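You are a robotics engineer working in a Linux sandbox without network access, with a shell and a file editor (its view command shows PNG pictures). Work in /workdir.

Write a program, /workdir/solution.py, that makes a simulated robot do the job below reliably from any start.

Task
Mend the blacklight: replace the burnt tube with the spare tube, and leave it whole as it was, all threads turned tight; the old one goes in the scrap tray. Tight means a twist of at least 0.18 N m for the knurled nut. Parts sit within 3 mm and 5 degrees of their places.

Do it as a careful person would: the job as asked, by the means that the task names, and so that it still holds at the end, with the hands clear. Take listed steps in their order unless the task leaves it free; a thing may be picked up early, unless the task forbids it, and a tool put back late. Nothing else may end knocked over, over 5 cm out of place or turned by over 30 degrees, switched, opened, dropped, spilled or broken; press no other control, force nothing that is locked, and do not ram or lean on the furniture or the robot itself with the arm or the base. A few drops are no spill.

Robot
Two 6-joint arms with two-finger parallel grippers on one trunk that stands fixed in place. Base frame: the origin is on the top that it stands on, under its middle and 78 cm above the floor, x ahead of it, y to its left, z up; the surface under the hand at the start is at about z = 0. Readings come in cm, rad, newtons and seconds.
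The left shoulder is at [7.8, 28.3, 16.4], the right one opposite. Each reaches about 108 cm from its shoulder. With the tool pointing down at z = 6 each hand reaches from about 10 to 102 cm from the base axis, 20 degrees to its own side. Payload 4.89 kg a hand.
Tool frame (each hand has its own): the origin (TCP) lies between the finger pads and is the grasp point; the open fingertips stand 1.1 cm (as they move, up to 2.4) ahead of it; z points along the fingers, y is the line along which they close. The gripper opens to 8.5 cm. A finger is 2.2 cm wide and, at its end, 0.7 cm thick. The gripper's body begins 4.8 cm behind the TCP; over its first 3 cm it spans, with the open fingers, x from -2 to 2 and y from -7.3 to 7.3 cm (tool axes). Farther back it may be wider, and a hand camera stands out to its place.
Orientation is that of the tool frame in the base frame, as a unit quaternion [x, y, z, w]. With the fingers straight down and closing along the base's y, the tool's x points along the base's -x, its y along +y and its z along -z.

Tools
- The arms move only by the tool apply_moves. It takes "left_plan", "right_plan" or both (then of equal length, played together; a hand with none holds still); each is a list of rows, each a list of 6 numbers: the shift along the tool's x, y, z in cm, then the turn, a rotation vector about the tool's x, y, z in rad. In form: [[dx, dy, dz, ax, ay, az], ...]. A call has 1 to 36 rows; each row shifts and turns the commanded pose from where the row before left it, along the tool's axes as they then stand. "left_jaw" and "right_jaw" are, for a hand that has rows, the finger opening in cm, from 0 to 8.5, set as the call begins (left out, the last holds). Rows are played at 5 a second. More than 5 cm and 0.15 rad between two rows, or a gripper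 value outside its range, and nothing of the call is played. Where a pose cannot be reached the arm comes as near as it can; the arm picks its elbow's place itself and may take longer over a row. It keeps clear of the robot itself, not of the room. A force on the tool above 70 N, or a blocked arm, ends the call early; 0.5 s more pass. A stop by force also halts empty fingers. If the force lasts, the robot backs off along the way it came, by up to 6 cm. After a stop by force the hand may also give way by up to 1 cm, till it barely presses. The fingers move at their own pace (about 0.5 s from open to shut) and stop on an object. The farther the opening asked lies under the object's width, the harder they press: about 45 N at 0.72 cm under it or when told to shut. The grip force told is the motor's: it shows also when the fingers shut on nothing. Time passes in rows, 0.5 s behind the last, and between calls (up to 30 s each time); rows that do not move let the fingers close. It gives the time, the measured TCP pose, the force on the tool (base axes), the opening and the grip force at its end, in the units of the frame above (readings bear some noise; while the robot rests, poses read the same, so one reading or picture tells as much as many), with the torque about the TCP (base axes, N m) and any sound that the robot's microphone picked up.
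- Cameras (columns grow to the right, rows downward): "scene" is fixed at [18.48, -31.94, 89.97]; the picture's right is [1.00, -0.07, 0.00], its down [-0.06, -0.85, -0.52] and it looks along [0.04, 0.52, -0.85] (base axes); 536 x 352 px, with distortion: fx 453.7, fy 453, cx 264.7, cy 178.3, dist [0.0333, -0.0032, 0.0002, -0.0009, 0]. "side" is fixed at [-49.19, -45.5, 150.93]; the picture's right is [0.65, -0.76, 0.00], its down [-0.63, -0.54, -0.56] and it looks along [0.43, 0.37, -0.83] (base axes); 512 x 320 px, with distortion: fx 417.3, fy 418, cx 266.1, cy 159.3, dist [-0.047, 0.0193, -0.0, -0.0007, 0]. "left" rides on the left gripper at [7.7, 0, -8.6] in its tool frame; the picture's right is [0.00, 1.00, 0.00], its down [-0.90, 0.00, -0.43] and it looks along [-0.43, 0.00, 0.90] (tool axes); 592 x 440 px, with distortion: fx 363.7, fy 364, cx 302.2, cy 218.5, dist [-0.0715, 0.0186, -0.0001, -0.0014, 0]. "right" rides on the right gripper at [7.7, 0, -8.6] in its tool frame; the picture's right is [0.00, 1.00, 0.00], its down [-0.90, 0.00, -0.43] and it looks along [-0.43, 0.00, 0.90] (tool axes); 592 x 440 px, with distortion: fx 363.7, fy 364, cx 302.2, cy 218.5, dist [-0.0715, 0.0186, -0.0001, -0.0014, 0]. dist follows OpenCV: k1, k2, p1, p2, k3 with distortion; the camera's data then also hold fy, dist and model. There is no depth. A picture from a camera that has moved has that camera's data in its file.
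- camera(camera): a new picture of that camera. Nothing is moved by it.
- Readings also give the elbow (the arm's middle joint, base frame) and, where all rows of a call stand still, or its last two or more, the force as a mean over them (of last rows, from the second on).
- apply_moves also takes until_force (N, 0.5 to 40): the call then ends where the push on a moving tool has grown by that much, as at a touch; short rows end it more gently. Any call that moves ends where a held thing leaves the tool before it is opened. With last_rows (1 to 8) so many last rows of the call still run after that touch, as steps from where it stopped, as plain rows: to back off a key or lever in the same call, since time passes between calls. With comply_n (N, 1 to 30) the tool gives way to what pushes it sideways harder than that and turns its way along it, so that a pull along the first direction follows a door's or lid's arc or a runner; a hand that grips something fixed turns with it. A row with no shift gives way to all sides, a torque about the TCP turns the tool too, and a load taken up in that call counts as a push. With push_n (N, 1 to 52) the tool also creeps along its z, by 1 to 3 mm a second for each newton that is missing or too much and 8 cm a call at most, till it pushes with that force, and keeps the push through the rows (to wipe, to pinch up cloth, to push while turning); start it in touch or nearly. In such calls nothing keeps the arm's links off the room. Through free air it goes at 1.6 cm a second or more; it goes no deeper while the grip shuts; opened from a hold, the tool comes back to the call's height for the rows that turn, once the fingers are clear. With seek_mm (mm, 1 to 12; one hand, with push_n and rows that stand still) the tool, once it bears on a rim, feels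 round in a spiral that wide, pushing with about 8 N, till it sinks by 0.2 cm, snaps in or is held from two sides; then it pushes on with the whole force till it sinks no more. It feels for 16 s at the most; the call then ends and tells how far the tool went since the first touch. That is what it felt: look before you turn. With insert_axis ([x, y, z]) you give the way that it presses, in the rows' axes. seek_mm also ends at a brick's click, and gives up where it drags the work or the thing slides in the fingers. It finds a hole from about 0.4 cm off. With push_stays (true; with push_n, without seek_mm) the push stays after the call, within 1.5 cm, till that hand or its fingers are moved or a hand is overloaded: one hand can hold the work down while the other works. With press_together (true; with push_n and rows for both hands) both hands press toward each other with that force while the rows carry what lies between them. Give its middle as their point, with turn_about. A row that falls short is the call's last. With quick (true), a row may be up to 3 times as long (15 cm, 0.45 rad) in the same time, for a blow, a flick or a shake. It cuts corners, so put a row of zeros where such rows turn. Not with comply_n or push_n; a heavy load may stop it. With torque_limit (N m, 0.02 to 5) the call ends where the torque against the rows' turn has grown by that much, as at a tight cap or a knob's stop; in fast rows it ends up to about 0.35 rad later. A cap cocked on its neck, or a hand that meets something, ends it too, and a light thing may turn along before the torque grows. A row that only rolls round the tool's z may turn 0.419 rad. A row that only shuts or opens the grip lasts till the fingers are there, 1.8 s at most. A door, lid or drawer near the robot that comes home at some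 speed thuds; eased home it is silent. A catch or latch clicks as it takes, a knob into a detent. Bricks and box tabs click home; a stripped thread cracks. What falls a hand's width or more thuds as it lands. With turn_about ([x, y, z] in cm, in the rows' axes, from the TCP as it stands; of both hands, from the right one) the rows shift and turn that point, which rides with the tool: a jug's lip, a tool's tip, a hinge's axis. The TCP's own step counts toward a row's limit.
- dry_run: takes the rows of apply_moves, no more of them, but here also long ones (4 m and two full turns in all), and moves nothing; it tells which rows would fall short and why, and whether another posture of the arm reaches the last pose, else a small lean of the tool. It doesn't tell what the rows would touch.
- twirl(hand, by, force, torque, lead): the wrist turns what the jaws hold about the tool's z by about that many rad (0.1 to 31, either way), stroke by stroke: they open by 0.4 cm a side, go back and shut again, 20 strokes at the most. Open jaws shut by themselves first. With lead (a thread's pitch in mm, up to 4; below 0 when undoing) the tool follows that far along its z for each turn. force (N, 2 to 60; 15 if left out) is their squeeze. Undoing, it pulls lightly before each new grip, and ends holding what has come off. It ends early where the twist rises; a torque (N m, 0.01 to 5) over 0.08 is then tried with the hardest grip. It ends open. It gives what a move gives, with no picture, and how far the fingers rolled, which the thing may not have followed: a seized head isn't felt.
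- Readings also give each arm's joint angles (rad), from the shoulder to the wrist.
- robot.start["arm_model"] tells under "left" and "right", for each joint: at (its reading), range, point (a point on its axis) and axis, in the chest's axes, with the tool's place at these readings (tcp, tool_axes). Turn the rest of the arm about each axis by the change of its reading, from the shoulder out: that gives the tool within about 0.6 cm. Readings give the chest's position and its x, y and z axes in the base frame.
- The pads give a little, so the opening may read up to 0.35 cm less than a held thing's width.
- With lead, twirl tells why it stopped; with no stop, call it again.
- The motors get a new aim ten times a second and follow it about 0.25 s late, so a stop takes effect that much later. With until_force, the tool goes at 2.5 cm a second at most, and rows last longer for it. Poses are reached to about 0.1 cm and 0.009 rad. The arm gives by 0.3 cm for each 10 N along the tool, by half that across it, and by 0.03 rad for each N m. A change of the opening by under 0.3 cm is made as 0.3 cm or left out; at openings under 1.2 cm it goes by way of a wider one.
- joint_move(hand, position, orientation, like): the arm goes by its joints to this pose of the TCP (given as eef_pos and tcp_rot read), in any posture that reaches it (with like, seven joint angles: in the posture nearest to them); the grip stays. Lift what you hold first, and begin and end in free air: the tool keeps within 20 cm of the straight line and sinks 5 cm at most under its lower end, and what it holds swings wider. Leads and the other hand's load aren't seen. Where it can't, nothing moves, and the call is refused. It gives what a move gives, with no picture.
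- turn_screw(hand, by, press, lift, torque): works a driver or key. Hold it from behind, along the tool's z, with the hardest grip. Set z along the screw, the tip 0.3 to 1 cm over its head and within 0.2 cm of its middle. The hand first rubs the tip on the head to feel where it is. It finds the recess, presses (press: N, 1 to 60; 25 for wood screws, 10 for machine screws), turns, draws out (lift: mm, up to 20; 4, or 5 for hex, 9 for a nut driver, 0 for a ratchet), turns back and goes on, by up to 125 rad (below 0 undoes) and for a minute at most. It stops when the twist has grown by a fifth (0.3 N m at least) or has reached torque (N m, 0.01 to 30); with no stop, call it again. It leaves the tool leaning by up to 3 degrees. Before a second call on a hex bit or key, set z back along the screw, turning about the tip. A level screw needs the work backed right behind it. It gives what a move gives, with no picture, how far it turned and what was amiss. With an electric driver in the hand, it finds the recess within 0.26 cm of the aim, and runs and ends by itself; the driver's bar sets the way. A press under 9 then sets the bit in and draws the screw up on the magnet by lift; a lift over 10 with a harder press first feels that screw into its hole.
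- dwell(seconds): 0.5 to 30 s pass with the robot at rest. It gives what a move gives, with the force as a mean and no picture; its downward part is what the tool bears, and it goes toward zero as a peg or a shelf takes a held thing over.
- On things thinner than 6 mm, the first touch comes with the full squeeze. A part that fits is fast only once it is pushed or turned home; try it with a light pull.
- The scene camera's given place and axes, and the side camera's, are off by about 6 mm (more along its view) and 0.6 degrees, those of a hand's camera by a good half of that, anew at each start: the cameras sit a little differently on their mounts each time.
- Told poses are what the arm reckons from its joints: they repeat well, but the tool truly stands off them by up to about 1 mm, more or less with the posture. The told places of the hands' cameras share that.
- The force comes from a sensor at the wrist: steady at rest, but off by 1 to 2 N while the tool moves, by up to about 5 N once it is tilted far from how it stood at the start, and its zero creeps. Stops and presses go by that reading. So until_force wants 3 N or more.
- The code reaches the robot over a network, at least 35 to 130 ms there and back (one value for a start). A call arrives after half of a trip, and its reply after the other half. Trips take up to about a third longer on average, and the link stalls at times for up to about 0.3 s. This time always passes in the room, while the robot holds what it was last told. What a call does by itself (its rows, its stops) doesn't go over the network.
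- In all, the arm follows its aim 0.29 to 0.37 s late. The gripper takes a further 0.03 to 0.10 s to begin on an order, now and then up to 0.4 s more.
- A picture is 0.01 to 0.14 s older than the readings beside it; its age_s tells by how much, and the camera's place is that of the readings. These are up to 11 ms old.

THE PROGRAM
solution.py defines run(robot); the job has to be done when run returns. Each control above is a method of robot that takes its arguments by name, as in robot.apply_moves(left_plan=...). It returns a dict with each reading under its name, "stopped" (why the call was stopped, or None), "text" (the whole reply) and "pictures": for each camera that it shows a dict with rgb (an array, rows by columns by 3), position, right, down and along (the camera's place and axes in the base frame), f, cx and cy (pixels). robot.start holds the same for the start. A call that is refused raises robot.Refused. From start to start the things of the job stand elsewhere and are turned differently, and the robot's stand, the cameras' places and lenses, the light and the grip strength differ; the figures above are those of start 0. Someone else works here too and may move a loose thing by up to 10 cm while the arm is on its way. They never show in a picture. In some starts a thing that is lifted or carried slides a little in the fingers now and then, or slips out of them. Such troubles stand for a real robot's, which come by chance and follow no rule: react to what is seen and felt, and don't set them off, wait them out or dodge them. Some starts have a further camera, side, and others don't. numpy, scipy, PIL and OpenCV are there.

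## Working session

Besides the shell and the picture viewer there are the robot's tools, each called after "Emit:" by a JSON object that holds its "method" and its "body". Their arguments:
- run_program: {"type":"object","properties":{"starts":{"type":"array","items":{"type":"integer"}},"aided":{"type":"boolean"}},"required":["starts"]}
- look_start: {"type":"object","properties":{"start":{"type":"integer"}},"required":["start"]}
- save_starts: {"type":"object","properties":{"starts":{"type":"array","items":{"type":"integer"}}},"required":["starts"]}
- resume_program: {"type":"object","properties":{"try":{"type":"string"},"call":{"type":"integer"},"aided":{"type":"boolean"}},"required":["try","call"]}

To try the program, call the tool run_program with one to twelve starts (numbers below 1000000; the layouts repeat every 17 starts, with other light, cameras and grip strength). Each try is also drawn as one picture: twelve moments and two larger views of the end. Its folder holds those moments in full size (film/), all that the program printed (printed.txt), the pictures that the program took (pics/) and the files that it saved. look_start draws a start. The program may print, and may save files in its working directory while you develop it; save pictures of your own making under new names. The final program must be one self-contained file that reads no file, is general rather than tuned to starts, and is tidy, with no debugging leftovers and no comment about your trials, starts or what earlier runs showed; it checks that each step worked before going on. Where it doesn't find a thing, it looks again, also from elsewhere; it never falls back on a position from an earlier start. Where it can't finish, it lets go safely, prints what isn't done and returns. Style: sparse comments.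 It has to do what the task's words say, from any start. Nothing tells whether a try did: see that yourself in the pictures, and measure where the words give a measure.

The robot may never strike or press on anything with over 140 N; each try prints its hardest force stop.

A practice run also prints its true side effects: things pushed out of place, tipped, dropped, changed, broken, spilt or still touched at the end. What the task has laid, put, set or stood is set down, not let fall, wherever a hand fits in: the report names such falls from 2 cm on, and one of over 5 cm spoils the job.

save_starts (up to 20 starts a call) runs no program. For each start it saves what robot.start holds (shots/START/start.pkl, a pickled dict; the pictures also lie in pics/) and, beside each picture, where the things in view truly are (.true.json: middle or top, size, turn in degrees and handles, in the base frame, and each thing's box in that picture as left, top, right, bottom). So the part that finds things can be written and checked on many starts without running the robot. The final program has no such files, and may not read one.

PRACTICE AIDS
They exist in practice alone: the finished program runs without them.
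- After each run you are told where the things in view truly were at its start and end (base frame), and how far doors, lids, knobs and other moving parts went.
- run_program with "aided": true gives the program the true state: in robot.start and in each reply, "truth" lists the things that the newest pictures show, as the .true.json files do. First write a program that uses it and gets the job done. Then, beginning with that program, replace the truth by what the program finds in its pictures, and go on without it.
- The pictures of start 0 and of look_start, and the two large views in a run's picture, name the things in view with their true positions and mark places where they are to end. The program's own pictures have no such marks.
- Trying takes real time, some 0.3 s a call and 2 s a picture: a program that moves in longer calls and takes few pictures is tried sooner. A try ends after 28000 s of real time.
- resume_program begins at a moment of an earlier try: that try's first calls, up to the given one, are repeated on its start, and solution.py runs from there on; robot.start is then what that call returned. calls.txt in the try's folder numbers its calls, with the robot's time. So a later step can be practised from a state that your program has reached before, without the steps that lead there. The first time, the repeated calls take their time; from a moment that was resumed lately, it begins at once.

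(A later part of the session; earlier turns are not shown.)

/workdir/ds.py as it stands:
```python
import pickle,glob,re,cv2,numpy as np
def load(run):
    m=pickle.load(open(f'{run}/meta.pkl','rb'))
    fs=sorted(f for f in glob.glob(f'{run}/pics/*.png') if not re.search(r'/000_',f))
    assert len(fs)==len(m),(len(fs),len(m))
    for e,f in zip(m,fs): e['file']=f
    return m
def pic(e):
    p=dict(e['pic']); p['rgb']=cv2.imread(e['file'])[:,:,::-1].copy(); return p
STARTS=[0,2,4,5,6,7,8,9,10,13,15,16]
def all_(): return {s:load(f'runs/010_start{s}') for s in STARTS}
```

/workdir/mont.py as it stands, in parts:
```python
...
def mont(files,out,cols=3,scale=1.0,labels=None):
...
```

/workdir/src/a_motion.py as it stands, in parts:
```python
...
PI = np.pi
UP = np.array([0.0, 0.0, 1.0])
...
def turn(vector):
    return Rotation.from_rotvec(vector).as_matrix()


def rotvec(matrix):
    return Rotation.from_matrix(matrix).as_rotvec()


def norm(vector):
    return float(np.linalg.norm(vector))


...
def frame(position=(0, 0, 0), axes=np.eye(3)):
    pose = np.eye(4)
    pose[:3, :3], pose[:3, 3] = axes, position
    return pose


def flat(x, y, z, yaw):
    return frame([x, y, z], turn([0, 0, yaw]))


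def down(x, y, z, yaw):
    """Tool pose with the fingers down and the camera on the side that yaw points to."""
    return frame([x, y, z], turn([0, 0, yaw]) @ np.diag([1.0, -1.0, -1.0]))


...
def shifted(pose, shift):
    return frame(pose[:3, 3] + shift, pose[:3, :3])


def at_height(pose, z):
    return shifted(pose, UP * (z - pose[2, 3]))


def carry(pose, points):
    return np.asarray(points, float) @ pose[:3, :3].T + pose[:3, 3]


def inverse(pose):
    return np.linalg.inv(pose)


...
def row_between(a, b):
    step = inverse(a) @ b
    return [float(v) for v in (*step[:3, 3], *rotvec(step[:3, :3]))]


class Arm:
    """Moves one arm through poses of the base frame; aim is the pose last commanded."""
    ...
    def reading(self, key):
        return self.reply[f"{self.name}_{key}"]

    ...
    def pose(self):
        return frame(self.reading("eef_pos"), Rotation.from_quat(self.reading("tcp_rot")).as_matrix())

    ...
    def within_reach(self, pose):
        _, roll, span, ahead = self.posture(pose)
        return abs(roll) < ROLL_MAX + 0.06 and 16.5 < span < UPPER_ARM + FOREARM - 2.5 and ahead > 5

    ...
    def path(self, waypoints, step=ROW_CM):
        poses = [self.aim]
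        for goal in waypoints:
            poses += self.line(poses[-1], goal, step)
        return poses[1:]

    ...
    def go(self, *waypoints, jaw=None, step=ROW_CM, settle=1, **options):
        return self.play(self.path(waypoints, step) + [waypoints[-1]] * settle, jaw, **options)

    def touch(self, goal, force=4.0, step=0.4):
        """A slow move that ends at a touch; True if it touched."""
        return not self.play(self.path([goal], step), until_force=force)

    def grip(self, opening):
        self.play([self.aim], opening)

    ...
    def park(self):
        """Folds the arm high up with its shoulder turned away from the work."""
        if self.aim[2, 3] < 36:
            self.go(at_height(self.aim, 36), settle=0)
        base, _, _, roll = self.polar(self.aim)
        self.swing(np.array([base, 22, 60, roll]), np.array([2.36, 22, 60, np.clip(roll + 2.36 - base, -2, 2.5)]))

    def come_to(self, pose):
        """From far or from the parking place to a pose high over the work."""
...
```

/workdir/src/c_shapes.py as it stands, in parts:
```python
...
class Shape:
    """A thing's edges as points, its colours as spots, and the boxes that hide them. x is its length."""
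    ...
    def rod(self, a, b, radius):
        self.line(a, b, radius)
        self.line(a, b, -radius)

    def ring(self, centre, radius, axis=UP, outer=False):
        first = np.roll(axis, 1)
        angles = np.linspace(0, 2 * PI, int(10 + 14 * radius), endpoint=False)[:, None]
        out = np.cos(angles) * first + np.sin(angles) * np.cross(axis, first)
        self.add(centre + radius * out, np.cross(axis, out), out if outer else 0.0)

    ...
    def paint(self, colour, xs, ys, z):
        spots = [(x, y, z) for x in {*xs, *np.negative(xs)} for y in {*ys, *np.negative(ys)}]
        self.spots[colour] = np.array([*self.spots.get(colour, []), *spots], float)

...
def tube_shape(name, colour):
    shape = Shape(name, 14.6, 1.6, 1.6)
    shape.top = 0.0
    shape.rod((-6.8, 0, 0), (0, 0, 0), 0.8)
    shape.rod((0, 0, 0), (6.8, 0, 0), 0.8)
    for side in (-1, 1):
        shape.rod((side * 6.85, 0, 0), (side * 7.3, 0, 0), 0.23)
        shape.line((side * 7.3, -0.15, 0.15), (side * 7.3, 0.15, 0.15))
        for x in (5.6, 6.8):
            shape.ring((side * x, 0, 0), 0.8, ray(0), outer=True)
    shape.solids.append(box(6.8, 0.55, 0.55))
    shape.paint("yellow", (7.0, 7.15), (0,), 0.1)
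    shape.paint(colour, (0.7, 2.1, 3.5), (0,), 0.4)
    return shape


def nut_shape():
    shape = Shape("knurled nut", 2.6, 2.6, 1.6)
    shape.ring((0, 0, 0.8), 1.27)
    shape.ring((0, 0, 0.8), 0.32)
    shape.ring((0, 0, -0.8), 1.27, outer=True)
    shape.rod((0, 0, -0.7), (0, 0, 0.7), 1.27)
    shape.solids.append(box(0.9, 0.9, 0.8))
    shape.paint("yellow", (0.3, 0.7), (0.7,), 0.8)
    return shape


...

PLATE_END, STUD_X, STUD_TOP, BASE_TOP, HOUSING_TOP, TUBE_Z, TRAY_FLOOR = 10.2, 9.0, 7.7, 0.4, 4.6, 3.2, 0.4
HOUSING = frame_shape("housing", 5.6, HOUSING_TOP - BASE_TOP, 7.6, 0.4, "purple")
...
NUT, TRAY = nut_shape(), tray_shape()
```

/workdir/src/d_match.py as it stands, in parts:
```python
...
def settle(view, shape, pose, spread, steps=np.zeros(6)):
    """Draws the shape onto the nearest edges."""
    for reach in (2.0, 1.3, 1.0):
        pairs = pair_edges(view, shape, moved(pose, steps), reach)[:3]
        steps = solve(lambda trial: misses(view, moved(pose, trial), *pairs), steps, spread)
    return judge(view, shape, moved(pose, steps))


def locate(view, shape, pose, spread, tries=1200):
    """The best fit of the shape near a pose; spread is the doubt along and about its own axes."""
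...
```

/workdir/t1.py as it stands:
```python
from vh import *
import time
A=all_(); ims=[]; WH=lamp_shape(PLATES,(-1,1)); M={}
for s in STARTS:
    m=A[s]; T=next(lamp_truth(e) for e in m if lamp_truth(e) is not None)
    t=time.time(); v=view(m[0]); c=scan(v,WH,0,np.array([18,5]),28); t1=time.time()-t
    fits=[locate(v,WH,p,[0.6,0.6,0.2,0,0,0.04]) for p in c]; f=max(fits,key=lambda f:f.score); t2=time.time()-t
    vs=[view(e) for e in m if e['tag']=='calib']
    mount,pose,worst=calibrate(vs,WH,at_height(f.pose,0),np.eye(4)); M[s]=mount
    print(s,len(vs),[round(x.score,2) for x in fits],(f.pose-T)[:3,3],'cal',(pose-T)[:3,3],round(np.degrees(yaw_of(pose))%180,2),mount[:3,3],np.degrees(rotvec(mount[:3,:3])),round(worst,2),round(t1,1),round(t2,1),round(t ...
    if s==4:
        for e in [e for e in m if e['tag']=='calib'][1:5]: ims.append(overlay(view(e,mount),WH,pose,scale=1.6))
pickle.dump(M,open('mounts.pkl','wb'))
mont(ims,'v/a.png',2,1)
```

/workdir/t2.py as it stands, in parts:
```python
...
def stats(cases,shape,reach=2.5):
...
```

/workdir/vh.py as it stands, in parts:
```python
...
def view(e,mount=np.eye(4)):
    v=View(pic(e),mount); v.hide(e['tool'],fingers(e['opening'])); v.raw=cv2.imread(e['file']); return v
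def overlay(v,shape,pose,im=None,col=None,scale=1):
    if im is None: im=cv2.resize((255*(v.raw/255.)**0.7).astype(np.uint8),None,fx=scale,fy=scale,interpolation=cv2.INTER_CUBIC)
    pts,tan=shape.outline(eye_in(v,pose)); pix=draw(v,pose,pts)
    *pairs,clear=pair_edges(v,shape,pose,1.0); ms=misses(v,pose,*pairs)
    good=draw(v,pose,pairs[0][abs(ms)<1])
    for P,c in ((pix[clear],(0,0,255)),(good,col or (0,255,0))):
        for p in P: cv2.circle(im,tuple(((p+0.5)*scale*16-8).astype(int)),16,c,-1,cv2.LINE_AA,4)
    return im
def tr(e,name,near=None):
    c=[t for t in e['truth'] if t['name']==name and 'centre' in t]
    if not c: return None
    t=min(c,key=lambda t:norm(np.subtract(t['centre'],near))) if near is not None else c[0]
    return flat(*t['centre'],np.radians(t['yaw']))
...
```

```bash
cd /workdir; python3 - <<'E'
s=open('src/c_shapes.py').read()
s=s.replace("= 10.2, 9.0, 7.7, 0.4, 4.6, 3.2, 0.4","= 10.2, 9.0, 7.7, 0.8, 4.6, 3.2, 0.4")
s=s.replace("shape.ring((0, 0, 0.8), 0.32)","shape.ring((0, 0, 0.8), 0.29)")
s=s.replace("shape.ring((0, 0, -0.8), 1.27, outer=True)","shape.ring((0, 0, -0.8), 1.22, outer=True)")
open('src/c_shapes.py','w').write(s)
E
python3 t1.py | sed 's/\[np.*)\] \[/[/'; python3 t2.py
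```

```text
0 6 [ 0.1    0.376 -0.13 ] cal [0.072 0.047 0.   ] 90.0 [ 0.058  0.273 -0.351] [0.191 0.38  0.254] 0.75 1.1 1.6 3.1
2 6 [ 0.324 -0.003 -0.02 ] cal [-0.051  0.024  0.   ] 90.04 [-0.081 -0.068  0.16 ] [-0.467  0.087  0.109] 0.72 1.0 1.5 3.0
4 6 [ 0.683 -0.272 -0.341] cal [-0.028 -0.083  0.   ] 90.1 [-0.154  0.485 -0.197] [-0.428 -0.022  0.132] 0.75 1.1 1.6 3.0
5 6 [ 0.18  -0.146  0.044] cal [-0.08   0.043  0.   ] 90.05 [-0.148 -0.196  0.257] [-0.427 -0.049  0.162] 0.72 1.1 1.6 3.0
6 6 [-0.328 -0.275 -0.082] cal [-0.032 -0.053  0.   ] 89.97 [-0.373 -0.239 -0.39 ] [-0.091  0.156  0.182] 0.7 1.0 1.5 3.0
7 6 [ 0.249 -0.136 -0.415] cal [0.099 0.048 0.   ] 89.99 [-0.069  0.209 -0.605] [-0.193 -0.154  0.38 ] 0.76 1.0 1.6 3.1
8 6 [-0.539  0.51  -0.532] cal [-0.045 -0.051  0.   ] 90.14 [ 0.514 -0.13  -0.989] [-0.064  0.202  0.065] 0.76 1.0 1.6 3.0
9 6 [0.313 0.339 0.269] cal [ 0.106 -0.012  0.   ] 89.88 [0.477 0.218 0.616] [ 0.174 -0.164  0.222] 0.72 1.0 1.5 3.0
10 6 [ 0.675  0.26  -0.019] cal [ 0.037 -0.018  0.   ] 89.88 [0.255 0.039 0.259] [-0.414 -0.063 -0.539] 0.68 1.0 1.5 3.0
13 6 [-0.264  0.495 -0.077] cal [-0.04   0.159  0.   ] 90.18 [ 0.183 -0.093 -0.142] [ 0.1    0.076 -0.062] 0.75 1.0 1.6 3.1
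15 6 [ 0.245  0.285 -0.241] cal [-0.036  0.047  0.   ] 89.81 [ 0.136  0.208 -0.233] [-0.311  0.088 -0.38 ] 0.76 1.0 1.5 3.0
16 6 [-0.479 -0.575 -0.424] cal [0.066 0.044 0.   ] 90.1 [-0.205 -0.253 -1.007] [ 0.017 -0.489 -0.161] 0.71 1.0 1.5 3.1
r 0.29 8.7 n 2352 found 1.00 out,up [-0.013  0.063] mad 0.47 -> 0.30
r 1.22 7.1 n 2056 found 0.83 out,up [-0.025 -0.026] mad 0.79 -> 0.75
r 1.27 8.7 n 4521 found 0.96 out,up [ 0.006 -0.033] mad 0.49 -> 0.38
x 6.8 7.1 n 1680 found 0.92 out,up [-0.027  0.032] mad 0.52 -> 0.44
x 7.2 6.3 n 202 found 0.29 out,up [-0.033 -0.005] mad 0.98 -> 0.51
x 7.6 5.4 n 168 found 0.39 out,up [-0.043  0.013] mad 0.78 -> 0.30
x 10.2 0.8 n 264 found 0.77 out,up [-0.004  0.008] mad 0.41 -> 0.40
x 10.2 4.6 n 528 found 1.00 out,up [ 0.007 -0.031] mad 0.31 -> 0.27
x 10.2 5.4 n 648 found 0.95 out,up [ 0.043 -0.116] mad 0.82 -> 0.33
x 10.2 6.3 n 641 found 0.94 out,up [ 0.039 -0.098] mad 0.90 -> 0.79
x 10.2 7.1 n 978 found 0.75 out,up [ 0.006 -0.003] mad 0.32 -> 0.34
x 11.8 0.0 n 336 found 1.00 out,up [-0.027  0.003] mad 0.37 -> 0.13
x 11.8 0.8 n 995 found 0.99 out,up [-0.031  0.041] mad 0.27 -> 0.15
y 1.5 7.1 n 2688 found 1.00 out,up [-0.045 -0.021] mad 0.76 -> 0.30
y 2.2 6.3 n 1260 found 0.95 out,up [-0.01   0.048] mad 0.49 -> 0.29
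y 2.2 7.1 n 3359 found 0.98 out,up [ 0.018 -0.058] mad 0.38 -> 0.25
y 2.5 5.4 n 1200 found 0.97 out,up [-0.036  0.04 ] mad 0.82 -> 0.40
y 2.5 6.3 n 2640 found 0.92 out,up [-0.004 -0.035] mad 0.30 -> 0.29
y 2.8 0.8 n 1200 found 0.99 out,up [0.075 0.127] mad 0.74 -> 0.28
y 2.8 4.6 n 2400 found 1.00 out,up [ 0.001 -0.003] mad 0.13 -> 0.12
y 2.8 5.4 n 2520 found 0.90 out,up [0.015 0.162] mad 0.61 -> 0.35
y 4.8 0.0 n 1260 found 0.99 out,up [-0.024  0.407] mad 1.11 -> 0.16
y 4.8 0.8 n 2772 found 1.00 out,up [ 0.004 -0.158] mad 0.31 -> 0.21
```

```bash
cd /workdir; cat > t3.py <<'E'
from vh import *
import time
A=all_(); M=pickle.load(open('mounts.pkl','rb'))
SH={s.name:s for s in (GUARD,PANE,BEZEL,BURNT,SPARE,NUT)}
FLIP=frame(axes=np.diag([1.,-1,-1]))
res={}
for s in STARTS:
    for i,e in enumerate(A[s]):
        if ' held ' not in e['tag'] or e['hand']!='right': continue
        name=e['tag'].split(' held ')[1]; sh=SH[name]; T=tr(e,name,e['tool'][:3,3])
        if T is None: continue
        loc=carry(inverse(e['tool']),T[:3,3])
        plate=sh in PLATES
        g=frame([-2.5 if plate else 0,0,2.0 if plate else 1.92])@FLIP
        v=view(e,M[s])
        sp=[0.4,0.08,0.25,0.01,0.04,0.01] if sh is not NUT else [0.3,0.08,0.3,0.02,0.06,0]
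        f=locate(v,sh,e['tool']@g,sp)
        l=inverse(e['tool'])@f.pose@FLIP
        err=l[:3,3]-loc
        res.setdefault(name,[]).append([*err,*np.degrees(rotvec(l[:3,:3])),f.edges,f.colour,f.shown,loc[2]])
        if norm(err)>0.22 or f.edges<0.45: print(s,i,e['tag'],'true',loc,'got',l[:3,3],np.degrees(rotvec(l[:3,:3])),'e %.2f c %.2f s %.2f'%f[1:4])
for k,r in res.items():
    r=np.array(r); r=r[r[:,-1]<3]; print(k,len(r),'\n med',np.median(r,0),'\n std',r.std(0),'\n min',r.min(0))
E
python3 t3.py
```

```text
0 12 lifted held knurled nut true [0.015 0.007 1.93 ] got [-0.103 -0.022  2.215] [-0.105  1.532 -0.   ] e 0.52 c 0.97 s 0.64
0 13 over held knurled nut true [0.029 0.013 2.03 ] got [-0.24   0.006  2.177] [-0.031  0.516  0.   ] e 0.52 c 0.97 s 0.67
0 14 low held knurled nut true [0.088 0.023 2.03 ] got [-0.133  0.015  2.117] [0.12  2.492 0.   ] e 0.59 c 0.97 s 0.64
0 20 over held knurled nut true [-0.033 -0.028  1.89 ] got [-0.274  0.012  2.087] [0.061 1.367 0.   ] e 0.61 c 0.97 s 0.68
0 21 low held knurled nut true [-0.027 -0.007  1.96 ] got [-0.351 -0.024  2.183] [ 0.079  0.686 -0.   ] e 0.63 c 0.97 s 0.64
0 61 over held spare tube true [0.13  0.047 2.22 ] got [ 0.065 -0.024  2.005] [ 0.008 -0.441  0.132] e 0.62 c 0.70 s 0.48
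0 75 lifted held filter pane true [-2.168  0.159  9.89 ] got [-2.401  0.039  1.947] [0.012 0.591 0.153] e 0.21 c 0.49 s 0.54
0 94 lifted held knurled nut true [0.025 0.01  1.92 ] got [-0.235  0.009  2.139] [ 0.016  1.007 -0.   ] e 0.56 c 0.97 s 0.68
0 102 lifted held knurled nut true [ 0.063 -0.032  1.92 ] got [-0.179  0.008  2.11 ] [ 0.131  2.324 -0.   ] e 0.55 c 0.97 s 0.67
0 103 over held knurled nut true [-0.036  0.063  1.88 ] got [-0.217  0.041  2.114] [0.084 1.002 0.   ] e 0.55 c 0.97 s 0.64
0 104 low held knurled nut true [-0.033  0.02   1.86 ] got [-0.196  0.027  2.126] [0.091 1.618 0.   ] e 0.67 c 0.97 s 0.64
2 12 lifted held knurled nut true [-0.001  0.023  1.99 ] got [-0.218 -0.024  2.151] [-0.05   2.121 -0.   ] e 0.50 c 0.97 s 0.65
2 13 over held knurled nut true [ 0.02  -0.014  1.94 ] got [-0.095  0.038  2.111] [0.106 2.182 0.   ] e 0.42 c 0.97 s 0.65
2 14 low held knurled nut true [ 0.02  -0.005  1.91 ] got [-0.225  0.052  2.163] [0.143 1.714 0.   ] e 0.54 c 0.97 s 0.65
2 19 lifted held knurled nut true [ 0.031 -0.015  1.98 ] got [-0.169 -0.021  2.111] [-0.178  1.891  0.   ] e 0.55 c 0.97 s 0.65
2 20 over held knurled nut true [0.027 0.072 1.99 ] got [-0.204  0.096  2.211] [0.082 0.314 0.   ] e 0.51 c 0.97 s 0.65
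2 21 low held knurled nut true [0.05  0.036 2.01 ] got [-0.211  0.056  2.161] [0.079 0.247 0.   ] e 0.55 c 0.97 s 0.64
2 53 lifted held spare tube true [-0.206  0.006  1.329] got [0.   0.   1.92] [0. 0. 0.] e 0.00 c 0.30 s 0.52
2 54 over held spare tube true [-0.22  -0.033  1.33 ] got [ 0.046 -0.027  1.941] [ 0.001 -0.093 -0.159] e 0.17 c 0.30 s 0.53
2 55 low held spare tube true [-0.004 -0.004  1.35 ] got [-1.033 -0.083  1.978] [ 0.006 -0.748 -0.394] e 0.17 c 0.70 s 0.47
2 62 over held tube guard true [-2.103 -4.992  8.888] got [-2.379 -0.063  2.228] [-0.053  0.144 -0.007] e 0.54 c 0.24 s 0.59
4 13 lifted held knurled nut true [-0.05  -0.006  1.95 ] got [-0.303  0.046  2.14 ] [-0.115  1.96   0.   ] e 0.55 c 0.97 s 0.65
4 14 over held knurled nut true [-0.018 -0.007  1.96 ] got [-0.153  0.015  2.155] [ 0.019  1.673 -0.   ] e 0.59 c 0.97 s 0.63
4 15 low held knurled nut true [-0.116 -0.03   1.95 ] got [-0.224 -0.015  2.216] [-0.194  0.704  0.   ] e 0.70 c 0.97 s 0.67
4 22 low held knurled nut true [-0.067 -0.043  2.01 ] got [-0.122  0.021  2.219] [ 0.015  0.528 -0.   ] e 0.55 c 0.97 s 0.66
4 48 lifted held burnt tube true [0.033 0.033 1.97 ] got [ 0.158 -0.     2.162] [-0.005 -0.811 -0.298] e 0.76 c 0.70 s 0.50
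4 54 lifted held spare tube true [0.062 0.019 1.83 ] got [ 0.107 -0.025  2.063] [-0.001 -1.925 -0.34 ] e 0.70 c 0.70 s 0.50
4 92 lifted held knurled nut true [0.01  0.016 1.98 ] got [-0.128  0.007  2.184] [-0.074  0.339  0.   ] e 0.58 c 0.97 s 0.63
4 94 low held knurled nut true [ 0.013 -0.035  1.94 ] got [-0.219  0.039  2.156] [-0.067  1.873 -0.   ] e 0.55 c 0.97 s 0.65
5 12 lifted held knurled nut true [-0.018  0.023  1.98 ] got [-0.255 -0.027  2.112] [-0.293  0.602 -0.   ] e 0.59 c 0.97 s 0.67
5 13 over held knurled nut true [ 0.077 -0.041  1.98 ] got [-0.139  0.06   2.079] [0.179 2.468 0.   ] e 0.44 c 0.97 s 0.65
5 14 low held knurled nut true [-0.02  -0.015  1.93 ] got [-0.289  0.06   2.188] [-0.014  1.291  0.   ] e 0.59 c 0.97 s 0.65
5 20 over held knurled nut true [ 0.02  -0.009  1.98 ] got [-0.283  0.066  2.111] [0.016 0.969 0.   ] e 0.49 c 0.97 s 0.64
5 21 low held knurled nut true [-0.01  -0.029  1.98 ] got [-0.283  0.053  2.164] [-0.069  0.516  0.   ] e 0.62 c 0.97 s 0.64
5 83 lifted held knurled nut true [ 0.017 -0.037  1.89 ] got [-0.221  0.034  2.035] [0.101 0.946 0.   ] e 0.46 c 0.97 s 0.64
5 84 over held knurled nut true [-0.06   0.028  1.93 ] got [-0.266 -0.018  2.065] [-0.16   1.209  0.   ] e 0.55 c 0.97 s 0.65
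5 92 over held knurled nut true [-0.005  0.054  1.87 ] got [-0.292 -0.037  2.095] [-0.159  2.467  0.   ] e 0.55 c 0.97 s 0.68
5 93 low held knurled nut true [-0.011  0.03   1.89 ] got [-0.253 -0.032  2.069] [-0.134  2.856 -0.   ] e 0.55 c 0.97 s 0.68
6 13 over held knurled nut true [-0.     0.016  2.03 ] got [0.034 0.049 2.117] [ 0.123  2.433 -0.   ] e 0.44 c 0.97 s 0.65
6 20 over held knurled nut true [-0.018  0.053  1.92 ] got [-0.225  0.062  2.107] [0.068 0.653 0.   ] e 0.62 c 0.97 s 0.65
6 21 low held knurled nut true [ 0.007 -0.017  1.96 ] got [-0.239  0.042  2.162] [ 0.109  0.459 -0.   ] e 0.68 c 0.97 s 0.63
6 90 lifted held knurled nut true [ 0.   -0.01  1.9 ] got [-0.242  0.037  2.089] [0.032 0.705 0.   ] e 0.64 c 0.97 s 0.63
6 91 over held knurled nut true [-0.013 -0.039  1.87 ] got [-0.264  0.049  1.963] [ 0.047 -0.139 -0.   ] e 0.54 c 0.97 s 0.63
6 92 low held knurled nut true [ 0.   -0.    1.84] got [-0.233  0.031  1.966] [-0.031  1.448 -0.   ] e 0.50 c 0.97 s 0.63
6 99 over held knurled nut true [-0.006 -0.04   1.91 ] got [-0.286  0.039  2.101] [0.038 2.247 0.   ] e 0.55 c 0.97 s 0.65
6 100 low held knurled nut true [-0.032 -0.047  1.82 ] got [-0.35   0.029  2.126] [ 0.073  1.582 -0.   ] e 0.65 c 0.97 s 0.65
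7 13 lifted held knurled nut true [-0.029 -0.047  1.91 ] got [-0.192  0.047  2.116] [ 0.121  1.183 -0.   ] e 0.59 c 0.97 s 0.64
7 14 over held knurled nut true [0.025 0.06  1.89 ] got [-0.208  0.012  2.078] [0.095 1.873 0.   ] e 0.55 c 0.97 s 0.64
7 15 low held knurled nut true [0.045 0.11  1.88 ] got [-0.207 -0.008  2.158] [0.045 1.212 0.   ] e 0.60 c 0.97 s 0.64
7 20 lifted held knurled nut true [-0.003  0.008  1.98 ] got [-0.211  0.058  2.162] [ 0.071  0.283 -0.   ] e 0.56 c 0.97 s 0.64
7 21 over held knurled nut true [0.029 0.06  1.94 ] got [-0.204 -0.029  2.141] [0.02  1.053 0.   ] e 0.66 c 0.97 s 0.67
7 22 low held knurled nut true [-0.021 -0.     1.89 ] got [-0.256 -0.023  2.165] [0.034 0.763 0.   ] e 0.67 c 0.97 s 0.65
7 42 over held tube guard true [-2.117  0.431  9.136] got [-2.251  0.077  1.989] [-0.001 -0.244  0.545] e 0.31 c 0.34 s 0.57
7 89 lifted held knurled nut true [-0.052  0.023  1.93 ] got [-0.197 -0.029  2.127] [0.071 1.37  0.   ] e 0.63 c 0.97 s 0.64
7 97 lifted held knurled nut true [-0.01  0.03  1.93] got [-0.231 -0.028  2.155] [-0.056  0.228  0.   ] e 0.49 c 0.97 s 0.64
8 14 low held knurled nut true [-0.057  0.003  1.89 ] got [-0.158 -0.     2.135] [ 0.063  0.717 -0.   ] e 0.56 c 0.97 s 0.63
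8 21 low held knurled nut true [-0.017  0.037  1.96 ] got [-0.193  0.002  2.171] [0.152 0.523 0.   ] e 0.62 c 0.97 s 0.63
8 26 lifted held lamp bezel true [-2.517  0.11   4.537] got [-2.099 -0.092  1.953] [ 0.021  0.463 -0.285] e 0.61 c 0.71 s 0.55
8 31 over held lamp bezel true [-2.583 -0.002  2.366] got [-2.504 -0.03   2.043] [ 0.017 -1.354  0.439] e 0.68 c 0.98 s 0.57
8 52 over held burnt tube true [-0.06  -0.025  1.89 ] got [0.013 0.003 2.152] [-0.001 -0.833 -0.392] e 0.75 c 0.70 s 0.54
9 12 lifted held knurled nut true [-0.028 -0.052  2.02 ] got [-0.16   0.02   2.203] [0.109 2.658 0.   ] e 0.54 c 0.97 s 0.63
9 13 over held knurled nut true [-0.07   0.035  1.96 ] got [-0.203 -0.026  2.022] [-0.054  0.379 -0.   ] e 0.39 c 0.97 s 0.63
9 14 low held knurled nut true [-0.05 -0.02  2.05] got [-0.245 -0.058  2.167] [ 0.077  1.276 -0.   ] e 0.50 c 0.97 s 0.66
9 20 over held knurled nut true [-0.096  0.049  1.96 ] got [-0.285 -0.011  2.162] [ 0.012  1.077 -0.   ] e 0.61 c 0.97 s 0.63
9 21 low held knurled nut true [-0.129  0.01   1.961] got [-0.327 -0.042  2.227] [ 0.025  0.276 -0.   ] e 0.62 c 0.97 s 0.66
10 12 lifted held knurled nut true [ 0.035 -0.003  2.03 ] got [-0.225  0.021  2.271] [-0.027  1.941 -0.   ] e 0.50 c 0.97 s 0.65
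10 13 over held knurled nut true [0.03  0.056 2.02 ] got [-0.098 -0.002  2.21 ] [0.093 2.44  0.   ] e 0.53 c 0.97 s 0.63
10 14 low held knurled nut true [ 0.08  -0.034  2.03 ] got [-0.127 -0.01   2.231] [0.187 1.367 0.   ] e 0.55 c 0.97 s 0.63
10 19 lifted held knurled nut true [-0.007  0.002  1.96 ] got [-0.321  0.039  2.24 ] [-0.073  2.182 -0.   ] e 0.51 c 0.97 s 0.66
10 21 low held knurled nut true [-0.017  0.038  1.97 ] got [-0.234 -0.025  2.185] [-0.066  0.01  -0.   ] e 0.64 c 0.97 s 0.66
10 83 lifted held knurled nut true [-0.    -0.045  1.91 ] got [-0.255 -0.01   2.1  ] [ 0.029  0.447 -0.   ] e 0.63 c 0.97 s 0.65
10 84 over held knurled nut true [0.043 0.017 1.82 ] got [-0.311  0.048  2.127] [-0.013  1.32  -0.   ] e 0.53 c 0.97 s 0.65
10 85 low held knurled nut true [-0.04   0.058  1.87 ] got [-0.227  0.054  2.012] [0.028 1.15  0.   ] e 0.51 c 0.97 s 0.63
10 91 lifted held knurled nut true [ 0.042 -0.003  1.92 ] got [-0.135 -0.013  2.102] [ 0.05   1.773 -0.   ] e 0.52 c 0.97 s 0.63
10 92 over held knurled nut true [0.033 0.025 1.92 ] got [-0.218  0.008  2.131] [-0.07   2.052 -0.   ] e 0.49 c 0.97 s 0.63
10 93 low held knurled nut true [ 0.044 -0.009  1.95 ] got [-0.237  0.023  2.193] [ 0.049  1.929 -0.   ] e 0.56 c 0.97 s 0.65
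13 14 over held knurled nut true [-0.043  0.007  1.91 ] got [-0.289 -0.01   2.028] [-0.009  2.328 -0.   ] e 0.52 c 0.97 s 0.64
13 15 low held knurled nut true [-0.105  0.01   1.94 ] got [-0.315 -0.009  2.039] [0.032 2.187 0.   ] e 0.53 c 0.97 s 0.64
13 21 over held knurled nut true [ 0.037 -0.02   2.4  ] got [-0.006 -0.023  2.171] [-0.136  4.489  0.   ] e 0.48 c 0.97 s 0.65
13 22 low held knurled nut true [-0.019 -0.006  2.59 ] got [ 0.131 -0.031  2.271] [0.034 3.977 0.   ] e 0.51 c 0.97 s 0.64
13 27 lifted held lamp bezel true [-2.494  0.019  4.483] got [-2.483  0.085  2.672] [ 0.038 -1.764 -0.243] e 0.54 c 0.83 s 0.60
13 52 lifted held burnt tube true [-0.02   0.005  1.92 ] got [-0.179 -0.032  2.137] [-0.    -1.369 -0.262] e 0.75 c 0.70 s 0.48
13 90 lifted held knurled nut true [-0.03  -0.079  1.752] got [-0.21   0.065  1.98 ] [0.032 0.53  0.   ] e 0.78 c 0.97 s 0.64
13 91 over held knurled nut true [-0.021  0.107  1.79 ] got [-0.221 -0.04   2.066] [0.033 0.57  0.   ] e 0.61 c 0.97 s 0.64
13 92 low held knurled nut true [0.009 0.1   1.72 ] got [-0.259 -0.072  2.12 ] [ 0.097  0.845 -0.   ] e 0.63 c 0.97 s 0.64
13 99 over held knurled nut true [-0.077  0.059  1.949] got [-0.261 -0.083  2.102] [-0.071  0.644  0.   ] e 0.57 c 0.97 s 0.64
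15 13 lifted held knurled nut true [-0.024 -0.017  1.96 ] got [-0.226 -0.025  2.188] [-0.035  2.215 -0.   ] e 0.59 c 0.97 s 0.64
15 14 over held knurled nut true [-0.011 -0.056  2.03 ] got [-0.223 -0.022  2.151] [-0.07   0.684 -0.   ] e 0.44 c 0.97 s 0.66
15 20 lifted held knurled nut true [ 0.01  -0.006  1.95 ] got [-0.133 -0.049  2.188] [-0.062  1.891 -0.   ] e 0.54 c 0.97 s 0.65
15 69 lifted held filter pane true [-2.03   0.674  9.884] got [-2.35   0.033  1.808] [ 0.002  1.489 -0.014] e 0.31 c 0.31 s 0.56
15 89 over held knurled nut true [-0.062 -0.025  1.71 ] got [-0.259 -0.022  2.007] [ 0.045  1.417 -0.   ] e 0.55 c 0.97 s 0.64
15 90 low held knurled nut true [0.028 0.032 1.72 ] got [-0.28  -0.071  2.045] [-0.112  1.091  0.   ] e 0.60 c 0.97 s 0.64
15 96 lifted held knurled nut true [ 0.037 -0.023  1.85 ] got [-0.212  0.031  2.106] [0.194 2.041 0.   ] e 0.48 c 0.97 s 0.65
15 97 over held knurled nut true [0.007 0.044 1.93 ] got [-0.267 -0.02   2.115] [0.02  1.289 0.   ] e 0.59 c 0.97 s 0.65
15 98 low held knurled nut true [0.    0.032 1.86 ] got [-0.284 -0.018  2.172] [-0.048  0.897 -0.   ] e 0.66 c 0.97 s 0.64
16 13 lifted held knurled nut true [-0.005  0.026  1.89 ] got [-0.292  0.072  2.185] [ 0.052  1.835 -0.   ] e 0.58 c 0.97 s 0.64
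16 15 low held knurled nut true [0.037 0.007 1.9  ] got [-0.258 -0.042  2.112] [-0.026  1.705  0.   ] e 0.63 c 0.97 s 0.64
16 20 lifted held knurled nut true [-0.039 -0.03   1.97 ] got [-0.201  0.04   2.106] [0.045 1.215 0.   ] e 0.64 c 0.97 s 0.64
16 21 over held knurled nut true [-0.033 -0.023  1.92 ] got [-0.272 -0.03   2.13 ] [-0.062  0.304  0.   ] e 0.62 c 0.97 s 0.64
16 22 low held knurled nut true [-0.053 -0.053  1.97 ] got [-0.303 -0.036  2.122] [ 0.084 -0.047 -0.   ] e 0.72 c 0.97 s 0.64
16 49 over held burnt tube true [-0.014  0.029  1.777] got [-0.015 -0.001  2.03 ] [ 0.002 -0.695  0.282] e 0.65 c 0.70 s 0.48
16 54 lifted held spare tube true [0.043 0.018 1.92 ] got [ 0.027 -0.009  2.169] [ 0.001 -2.044 -0.399] e 0.55 c 0.70 s 0.49
16 84 lifted held knurled nut true [0.032 0.003 1.94 ] got [-0.255 -0.009  2.079] [-0.016 -0.125 -0.   ] e 0.59 c 0.97 s 0.61
16 85 over held knurled nut true [0.017 0.058 1.9  ] got [-0.226  0.016  2.161] [-0.102  0.429  0.   ] e 0.57 c 0.97 s 0.64
16 86 low held knurled nut true [-0.01  0.04  1.93] got [-0.172  0.01   2.089] [-0.044  0.315 -0.   ] e 0.59 c 0.97 s 0.62
16 92 lifted held knurled nut true [-0.04   0.035  1.88 ] got [-0.23  -0.047  2.022] [-0.089  2.131 -0.   ] e 0.51 c 0.97 s 0.64
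16 93 over held knurled nut true [-0.048 -0.05   1.89 ] got [-0.228  0.002  2.206] [0.017 2.349 0.   ] e 0.54 c 0.97 s 0.64
knurled nut 126 
 med [-0.19   0.007  0.178  0.03   1.367  0.     0.549  0.971  0.636  1.94 ] 
 std [0.096 0.057 0.11  0.097 0.985 0.    0.065 0.    0.014 0.11 ] 
 min [-0.354 -0.172 -0.32  -0.293 -0.756 -0.     0.393  0.971  0.591  1.71 ]
lamp bezel 63 
 med [-0.02   0.009  0.01  -0.009 -0.222  0.09   0.784  0.967  0.579  2.077] 
 std [0.082 0.061 0.072 0.028 0.819 0.183 0.051 0.025 0.018 0.065] 
 min [-0.209 -0.118 -0.323 -0.057 -2.161 -0.261  0.668  0.88   0.535  1.96 ]
filter pane 63 
 med [-0.02  -0.011  0.048 -0.048 -0.229  0.096  0.796  0.977  0.578  1.98 ] 
 std [0.068 0.066 0.059 0.041 0.5   0.203 0.046 0.029 0.018 0.056] 
 min [-0.136 -0.164 -0.13  -0.124 -1.369 -0.287  0.656  0.752  0.552  1.869]
tube guard 65 
 med [0.014 0.002 0.032 0.039 0.324 0.069 0.711 0.983 0.579 1.86 ] 
 std [0.073 0.064 0.051 0.063 0.43  0.24  0.039 0.    0.02  0.054] 
 min [-0.131 -0.128 -0.077 -0.097 -0.597 -0.397  0.614  0.981  0.553  1.726]
burnt tube 24 
 med [ 0.003 -0.013  0.129 -0.001 -1.4    0.062  0.711  0.7    0.49   1.91 ] 
 std [0.069 0.061 0.067 0.004 0.59  0.236 0.044 0.    0.018 0.053] 
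 min [-0.159 -0.135 -0.021 -0.008 -2.425 -0.392  0.596  0.7    0.481  1.777]
spare tube 30 
 med [ 0.034 -0.003 -0.002  0.004 -0.683  0.179  0.629  0.7    0.49   1.935] 
 std [0.212 0.065 0.213 0.005 0.838 0.255 0.165 0.1   0.018 0.211] 
 min [-1.029 -0.103 -0.215 -0.007 -2.684 -0.399  0.     0.3    0.47   1.329]
```

```bash
cd /workdir; sed -i 's/shape.paint(colour, (0.7, 2.1, 3.5), (0,), 0.4)/shape.paint(colour, (0.7, 2.1, 3.5), (0,), 0.55)/' src/c_shapes.py; cat > t4.py <<'E'
from vh import *
A=all_(); M=pickle.load(open('mounts.pkl','rb'))
FLIP=frame(axes=np.diag([1.,-1,-1]))
ims=[]
for s,i,z in ((4,14,1.95),(10,13,2.02),(16,85,1.9),(13,22,2.59),(9,21,1.96),(2,20,1.99)):
    e=A[s][i]; v=view(e,M[s]); im=overlay(v,NUT,e['tool']@frame([0,0,z])@FLIP,scale=3.5)
    ims.append(im[790:1190,870:1270])
mont(ims,'v/a.png',3,1)
mont([A[2][i]['file'] for i in (51,52,53,55)],'v/b.png',4,0.75,[A[2][i]['tag'] for i in (51,52,53,55)])
print([ [t for t in A[2][i]['truth'] if t['name']=='spare tube'] for i in (52,53)])
E
python3 t4.py
```

```text
[[{'name': 'spare tube', 'centre': [16.4, 29.8, 0.8], 'size': [14.6, 1.6, 1.6], 'yaw': 141.0, 'tilt': 0, 'foot_top_z': [0.0, 1.6]}], [{'name': 'spare tube', 'centre': [16.2, 29.9, 10.2], 'size': [14.6, 1.6, 1.6], 'yaw': 141.0, 'tilt': 39, 'foot_top_z': [5.0, 15.3]}]]
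```

View /workdir/v/a.png

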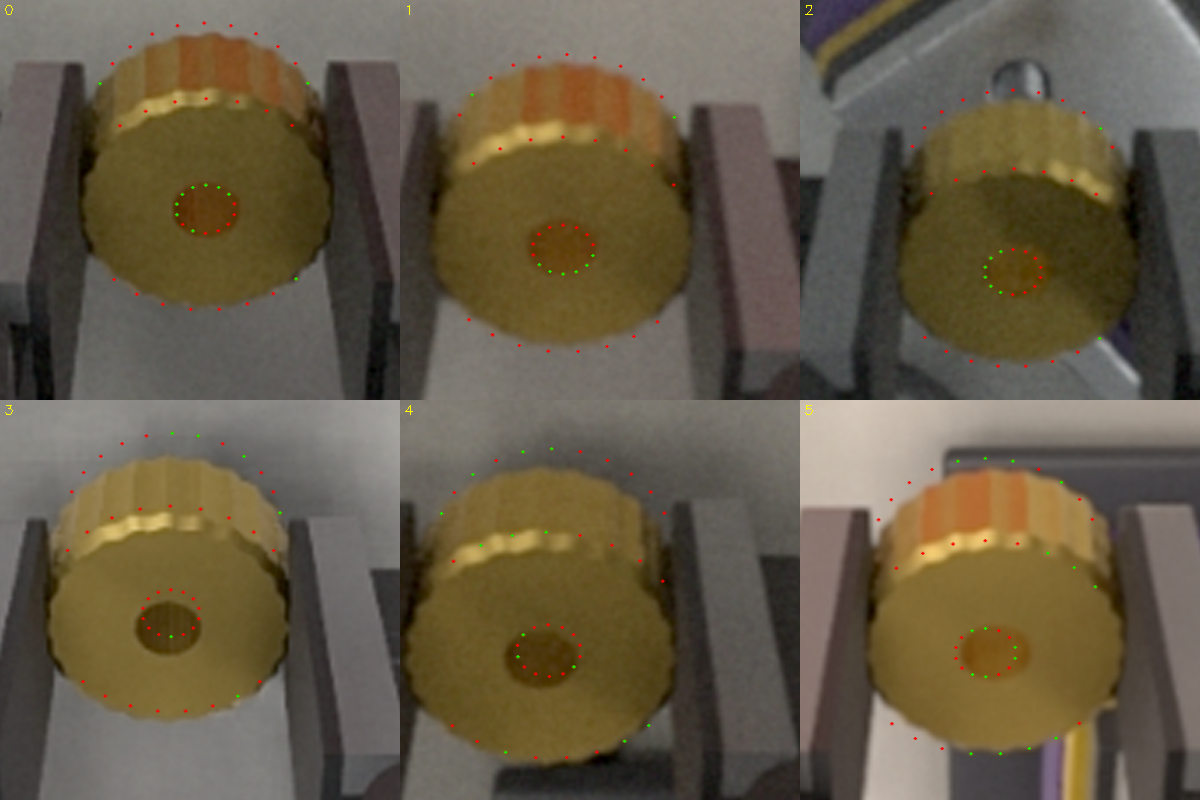

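View /workdir/v/b.png

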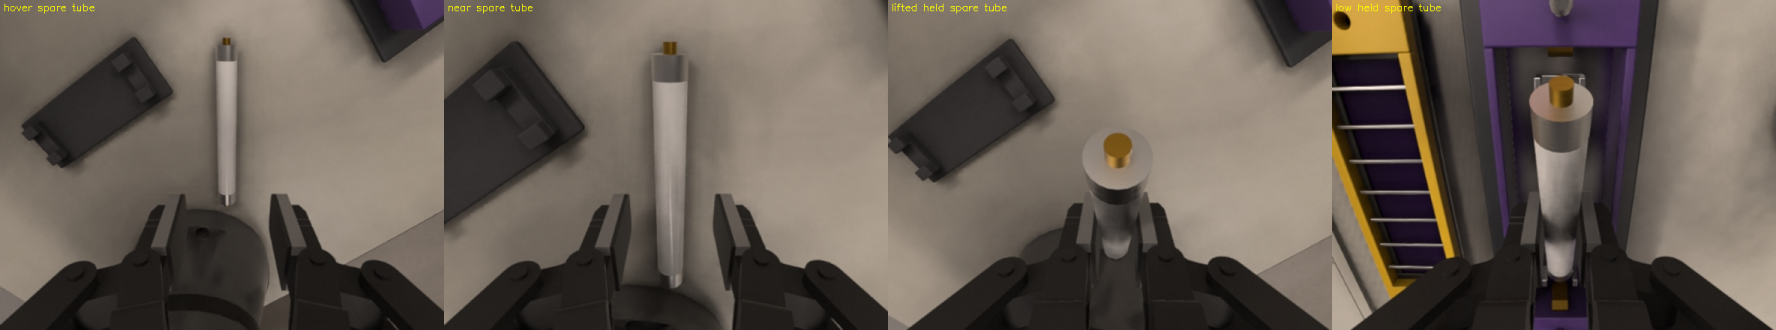

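```bash
cd /workdir; cat > t5.py <<'E'
from t2 import *
FLIP=frame(axes=np.diag([1.,-1,-1]))
import itertools
cases=[]
for s in STARTS:
    for e in A[s]:
        if e['tag'].endswith('held knurled nut'):
            loc=carry(inverse(e['tool']),tr(e,'knurled nut',e['tool'][:3,3])[:3,3])
            if abs(loc[2]-1.94)<0.12: cases.append((view(e,M[s]),e['tool']@frame([0,0,1.94])@FLIP))
def nut(rt,zt,rb,zb,rh,zh):
    shape = Shape("knurled nut", 2.6, 2.6, 1.6)
    shape.ring((0, 0, zt), rt); shape.ring((0, 0, zh), rh); shape.ring((0, 0, zb), rb, outer=True)
    shape.rod((0, 0, -0.7), (0, 0, 0.7), 1.27); shape.solids.append(box(0.9, 0.9, 0.7)); shape.paint("yellow", (0.3, 0.7), (0.7,), 0.8)
    return shape
stats(cases,nut(1.23,0.76,1.2,-0.7,0.3,0.8),3.5)
cases2=[]
for s in STARTS:
    for e in A[s]:
        if e['tag'] in('hover knurled nut','near knurled nut','hover nut on lamp'):
            v=view(e,M[s]); T=tr(e,'knurled nut',e['tool'][:3,3])
            cases2.append((v,settle(v,nut(1.23,0.76,1.2,-0.7,0.3,0.8),T,np.array([.2,.2,0,0,0,0])).pose))
stats(cases2,nut(1.23,0.76,1.2,-0.7,0.3,0.8),2.5)
for p in ((1.23,0.76,1.2,-0.7,0.3,0.8),(1.22,0.76,1.2,-0.66,0.3,0.8),(1.24,0.74,1.22,-0.62,0.3,0.78)):
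    r=[]
    for v,P in cases[::2]:
        f=locate(v,nut(*p),P,[0.3,0.08,0.3,0.01,0.02,0]); r.append([*(inverse(P)@f.pose)[:3,3],f.edges])
    print(p,np.median(r,0),np.std(r,0))
E
python3 t5.py
```

```text
r 0.3 0.8 n 1296 found 0.91 out,up [0.006 0.04 ] mad 1.10 -> 1.05
r 1.2 -0.7 n 1068 found 0.81 out,up [0.007 0.127] mad 1.28 -> 0.97
r 1.23 0.76 n 1839 found 0.87 out,up [0.01  0.034] mad 1.25 -> 1.12
x 0.3 0.8 n 216 found 0.93 out,up [0.007 0.048] mad 1.30 -> 1.01
x 1.2 -0.7 n 108 found 0.79 out,up [-0.002 -0.001] mad 1.49 -> 1.45
r 0.3 0.8 n 720 found 0.97 out,up [-0.004 -0.019] mad 0.25 -> 0.20
r 1.2 -0.7 n 651 found 0.91 out,up [0.056 0.143] mad 0.47 -> 0.34
r 1.23 0.76 n 1620 found 0.91 out,up [0.007 0.04 ] mad 0.64 -> 0.54
x 0.3 0.8 n 120 found 0.96 out,up [-0.004 -0.023] mad 0.26 -> 0.16
x 1.2 -0.7 n 60 found 0.95 out,up [0.024 0.035] mad 0.41 -> 0.27
(1.23, 0.76, 1.2, -0.7, 0.3, 0.8) [-0.121 -0.001 -0.039  0.716] [0.068 0.042 0.063 0.044]
(1.22, 0.76, 1.2, -0.66, 0.3, 0.8) [-0.074  0.     0.023  0.728] [0.07  0.043 0.063 0.044]
(1.24, 0.74, 1.22, -0.62, 0.3, 0.78) [-0.075  0.001  0.008  0.683] [0.072 0.042 0.069 0.052]
```

```bash
cd /workdir; python3 - <<'E'
s=open('src/c_shapes.py').read()
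s=s.replace("""    shape.ring((0, 0, 0.8), 1.27)
    shape.ring((0, 0, 0.8), 0.29)
    shape.ring((0, 0, -0.8), 1.22, outer=True)
    shape.rod((0, 0, -0.7), (0, 0, 0.7), 1.27)
    shape.solids.append(box(0.9, 0.9, 0.8))""","""    shape.ring((0, 0, 0.79), 1.23)
    shape.ring((0, 0, 0.8), 0.3)
    shape.ring((0, 0, -0.62), 1.22, outer=True)
    shape.rod((0, 0, -0.6), (0, 0, 0.7), 1.27)
    shape.solids.append(box(0.9, 0.9, 0.75))""")
open('src/c_shapes.py','w').write(s)
E
python3 - <<'E'
import json,glob,numpy as np
for s in range(17):
    T={}
    for f in glob.glob(f'/workdir/shots/{s}/**/*.true.json',recursive=True):
        d=json.load(open(f)); d=d if isinstance(d,list) else d.get('things',d)
        for t in d: T[t['name']]=t
    g=lambda n:(T[n].get('centre') or T[n].get('top'),T[n].get('yaw'),T[n].get('tilt')) if n in T else None
    sp=g('spare tube'); 
    print(s,'lamp',g('blacklight housing')[0][:2] if g('blacklight housing') else None,'spare',sp,'d=%.1f'%np.hypot(sp[0][0]-6,sp[0][1]-42) if sp else '', 'leaf',g('leaflet')[:2] if g('leaflet') else None,[ (n,g(n)) for n in T if 'crad' in n or 'rest' in n or 'rack' in n])
print(T.keys())
E
```

```text
0 lamp [18.0, 20.0] spare ([23.5, 55.5, 1.2], -169.0, 5) d=22.1 leaf ([43.5, 17.7, 13.3], -95.0) [('tube cradle', ([17.1, 56.2, 1.1], -128.0, 0))]
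1 lamp None spare ([24.8, 26.2, 1.2], -41.0, 3) d=24.6 leaf ([39.1, -4.9, 13.3], -96.0) []
2 lamp None spare ([16.4, 29.8, 0.8], 141.0, 0) d=16.0 leaf ([44.1, 11.7, 13.3], -90.0) []
3 lamp [18.0, 0.0] spare ([23.6, 30.1, 1.1], -176.0, 3) d=21.2 leaf ([44.3, 1.6, 13.3], -82.0) [('tube cradle', ([16.3, 30.0, 1.1], -115.0, 0))]
4 lamp [18.0, 0.0] spare ([13.2, 21.4, 0.8], -125.0, 0) d=21.8 leaf ([42.1, 9.7, 13.3], -94.0) [('tube cradle', ([26.0, 28.0, 1.1], -90.0, 0))]
5 lamp None spare ([8.1, 26.4, 0.8], 12.0, 0) d=15.7 leaf ([36.8, 10.3, 13.3], -93.0) []
6 lamp None spare ([25.7, 51.0, 0.8], -88.0, 0) d=21.7 leaf None []
7 lamp None spare ([17.6, 16.7, 0.8], -170.0, 0) d=27.8 leaf ([38.6, -1.2, 13.3], -84.0) []
8 lamp [18.0, 15.0] spare ([18.5, 43.0, 0.8], 81.0, 0) d=12.5 leaf ([43.6, 15.2, 13.3], -93.0) [('tube cradle', ([26.0, 43.0, 1.1], -90.0, 0))]
9 lamp None spare ([9.3, 29.6, 0.8], -13.0, 0) d=12.8 leaf ([37.4, 7.4, 13.3], -93.0) [('tube cradle', ([21.0, 33.0, 1.1], -90.0, 0))]
10 lamp None spare ([3.2, 21.4, 0.8], 90.0, 0) d=20.8 leaf ([36.6, 21.8, 13.3], -91.0) [('tube cradle', ([21.0, 43.0, 1.1], -90.0, 0))]
11 lamp None spare ([15.8, 22.5, 0.8], -46.0, 0) d=21.8 leaf ([43.4, -10.4, 13.3], -84.0) []
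12 lamp None spare ([17.1, 25.2, 0.8], -42.0, 0) d=20.1 leaf ([45.3, -0.3, 13.3], -84.0) []
13 lamp [18.0, -10.0] spare ([22.5, 19.1, 1.1], 7.0, 3) d=28.2 leaf ([42.6, -13.2, 13.3], -87.0) []
14 lamp None spare ([25.8, 34.9, 1.3], -8.0, 4) d=21.0 leaf ([44.5, 10.2, 13.3], -93.0) []
15 lamp [18.0, -10.0] spare ([10.7, 8.5, 0.8], 120.0, 47) d=33.8 leaf ([42.2, -13.7, 13.3], -91.0) []
16 lamp None spare ([5.6, 19.5, 0.8], -3.0, 0) d=22.5 leaf ([39.1, -3.8, 13.3], -86.0) []
dict_keys(['tube guard', 'filter pane', 'lamp bezel', 'spare tube', 'knurled nut', 'scrap', 'leaflet'])
```

```bash
cd /workdir; cat > src/exp1.py <<'E'

import itertools
def run(robot):
    a=Arm(robot,'right'); b=Arm(robot,'left'); out=open('log.txt','w')
    P=lambda *x:(print(*x,file=out),out.flush())
    b.park(); a.come_to(down(27,25,40,0)); a.grip(2.8)
    r=robot.camera(camera='right')
    t=[t for t in r['truth']+robot.start['truth'] if t['name']=='spare tube'][0]; P(t)
    c=np.array(t['centre']); Y=np.radians(t['yaw'])
    a.go(down(24,20,22,-PI/2))
    good=[]
    for flip,off,pitch,lean in itertools.product((0,1),(0,2.5,-2.5,4.5,-4.5),(0,0.3,-0.3,0.6,-0.6),(0,0.25,-0.25)):
        T=flat(*c,Y)@frame([off,0,0],turn([0,pitch,0])@turn([lean,0,0]))
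        g=T@down(0,0,1.9,flip*PI); h=g@frame([0,0,-8])
        if not (a.within_reach(g) and a.within_reach(h)): continue
        poses=[a.aim]+a.path([at_height(h,max(14,h[2,3])),h,g]); keep=np.unique(np.linspace(0,len(poses)-1,min(len(poses),37)).round().astype(int))
        text=robot.dry_run(right_plan=[row_between(poses[i],poses[j]) for i,j in zip(keep,keep[1:])])['text']
        if 'fall short' not in text: good.append((flip,off,pitch,lean))
        elif off==0 and pitch==0 and lean==0: P(flip,text[:400])
    P(len(good),good)
    if good and good[0][1:]==(0,0,0):
        g=down(*(c+UP*1.9),Y+good[0][0]*PI)
        a.go(at_height(g,14),shifted(g,UP*2)); a.touch(g,5); a.grip(1.3)
        for i in range(10):
            a.go(shifted(a.aim,UP*0.9)); r=robot.camera(camera='right')
            P(a.pose[2,3].round(2),a.force,a.reading('torque'),[(t['centre'],t['tilt'],t['foot_top_z']) for t in r['truth'] if t['name']=='spare tube'])
        a.go(shifted(g,UP)); a.touch(g); a.grip(3); a.go(at_height(g,14))
E
cat src/a_motion.py src/exp1.py > solution.py
```

```text
(no output)
```

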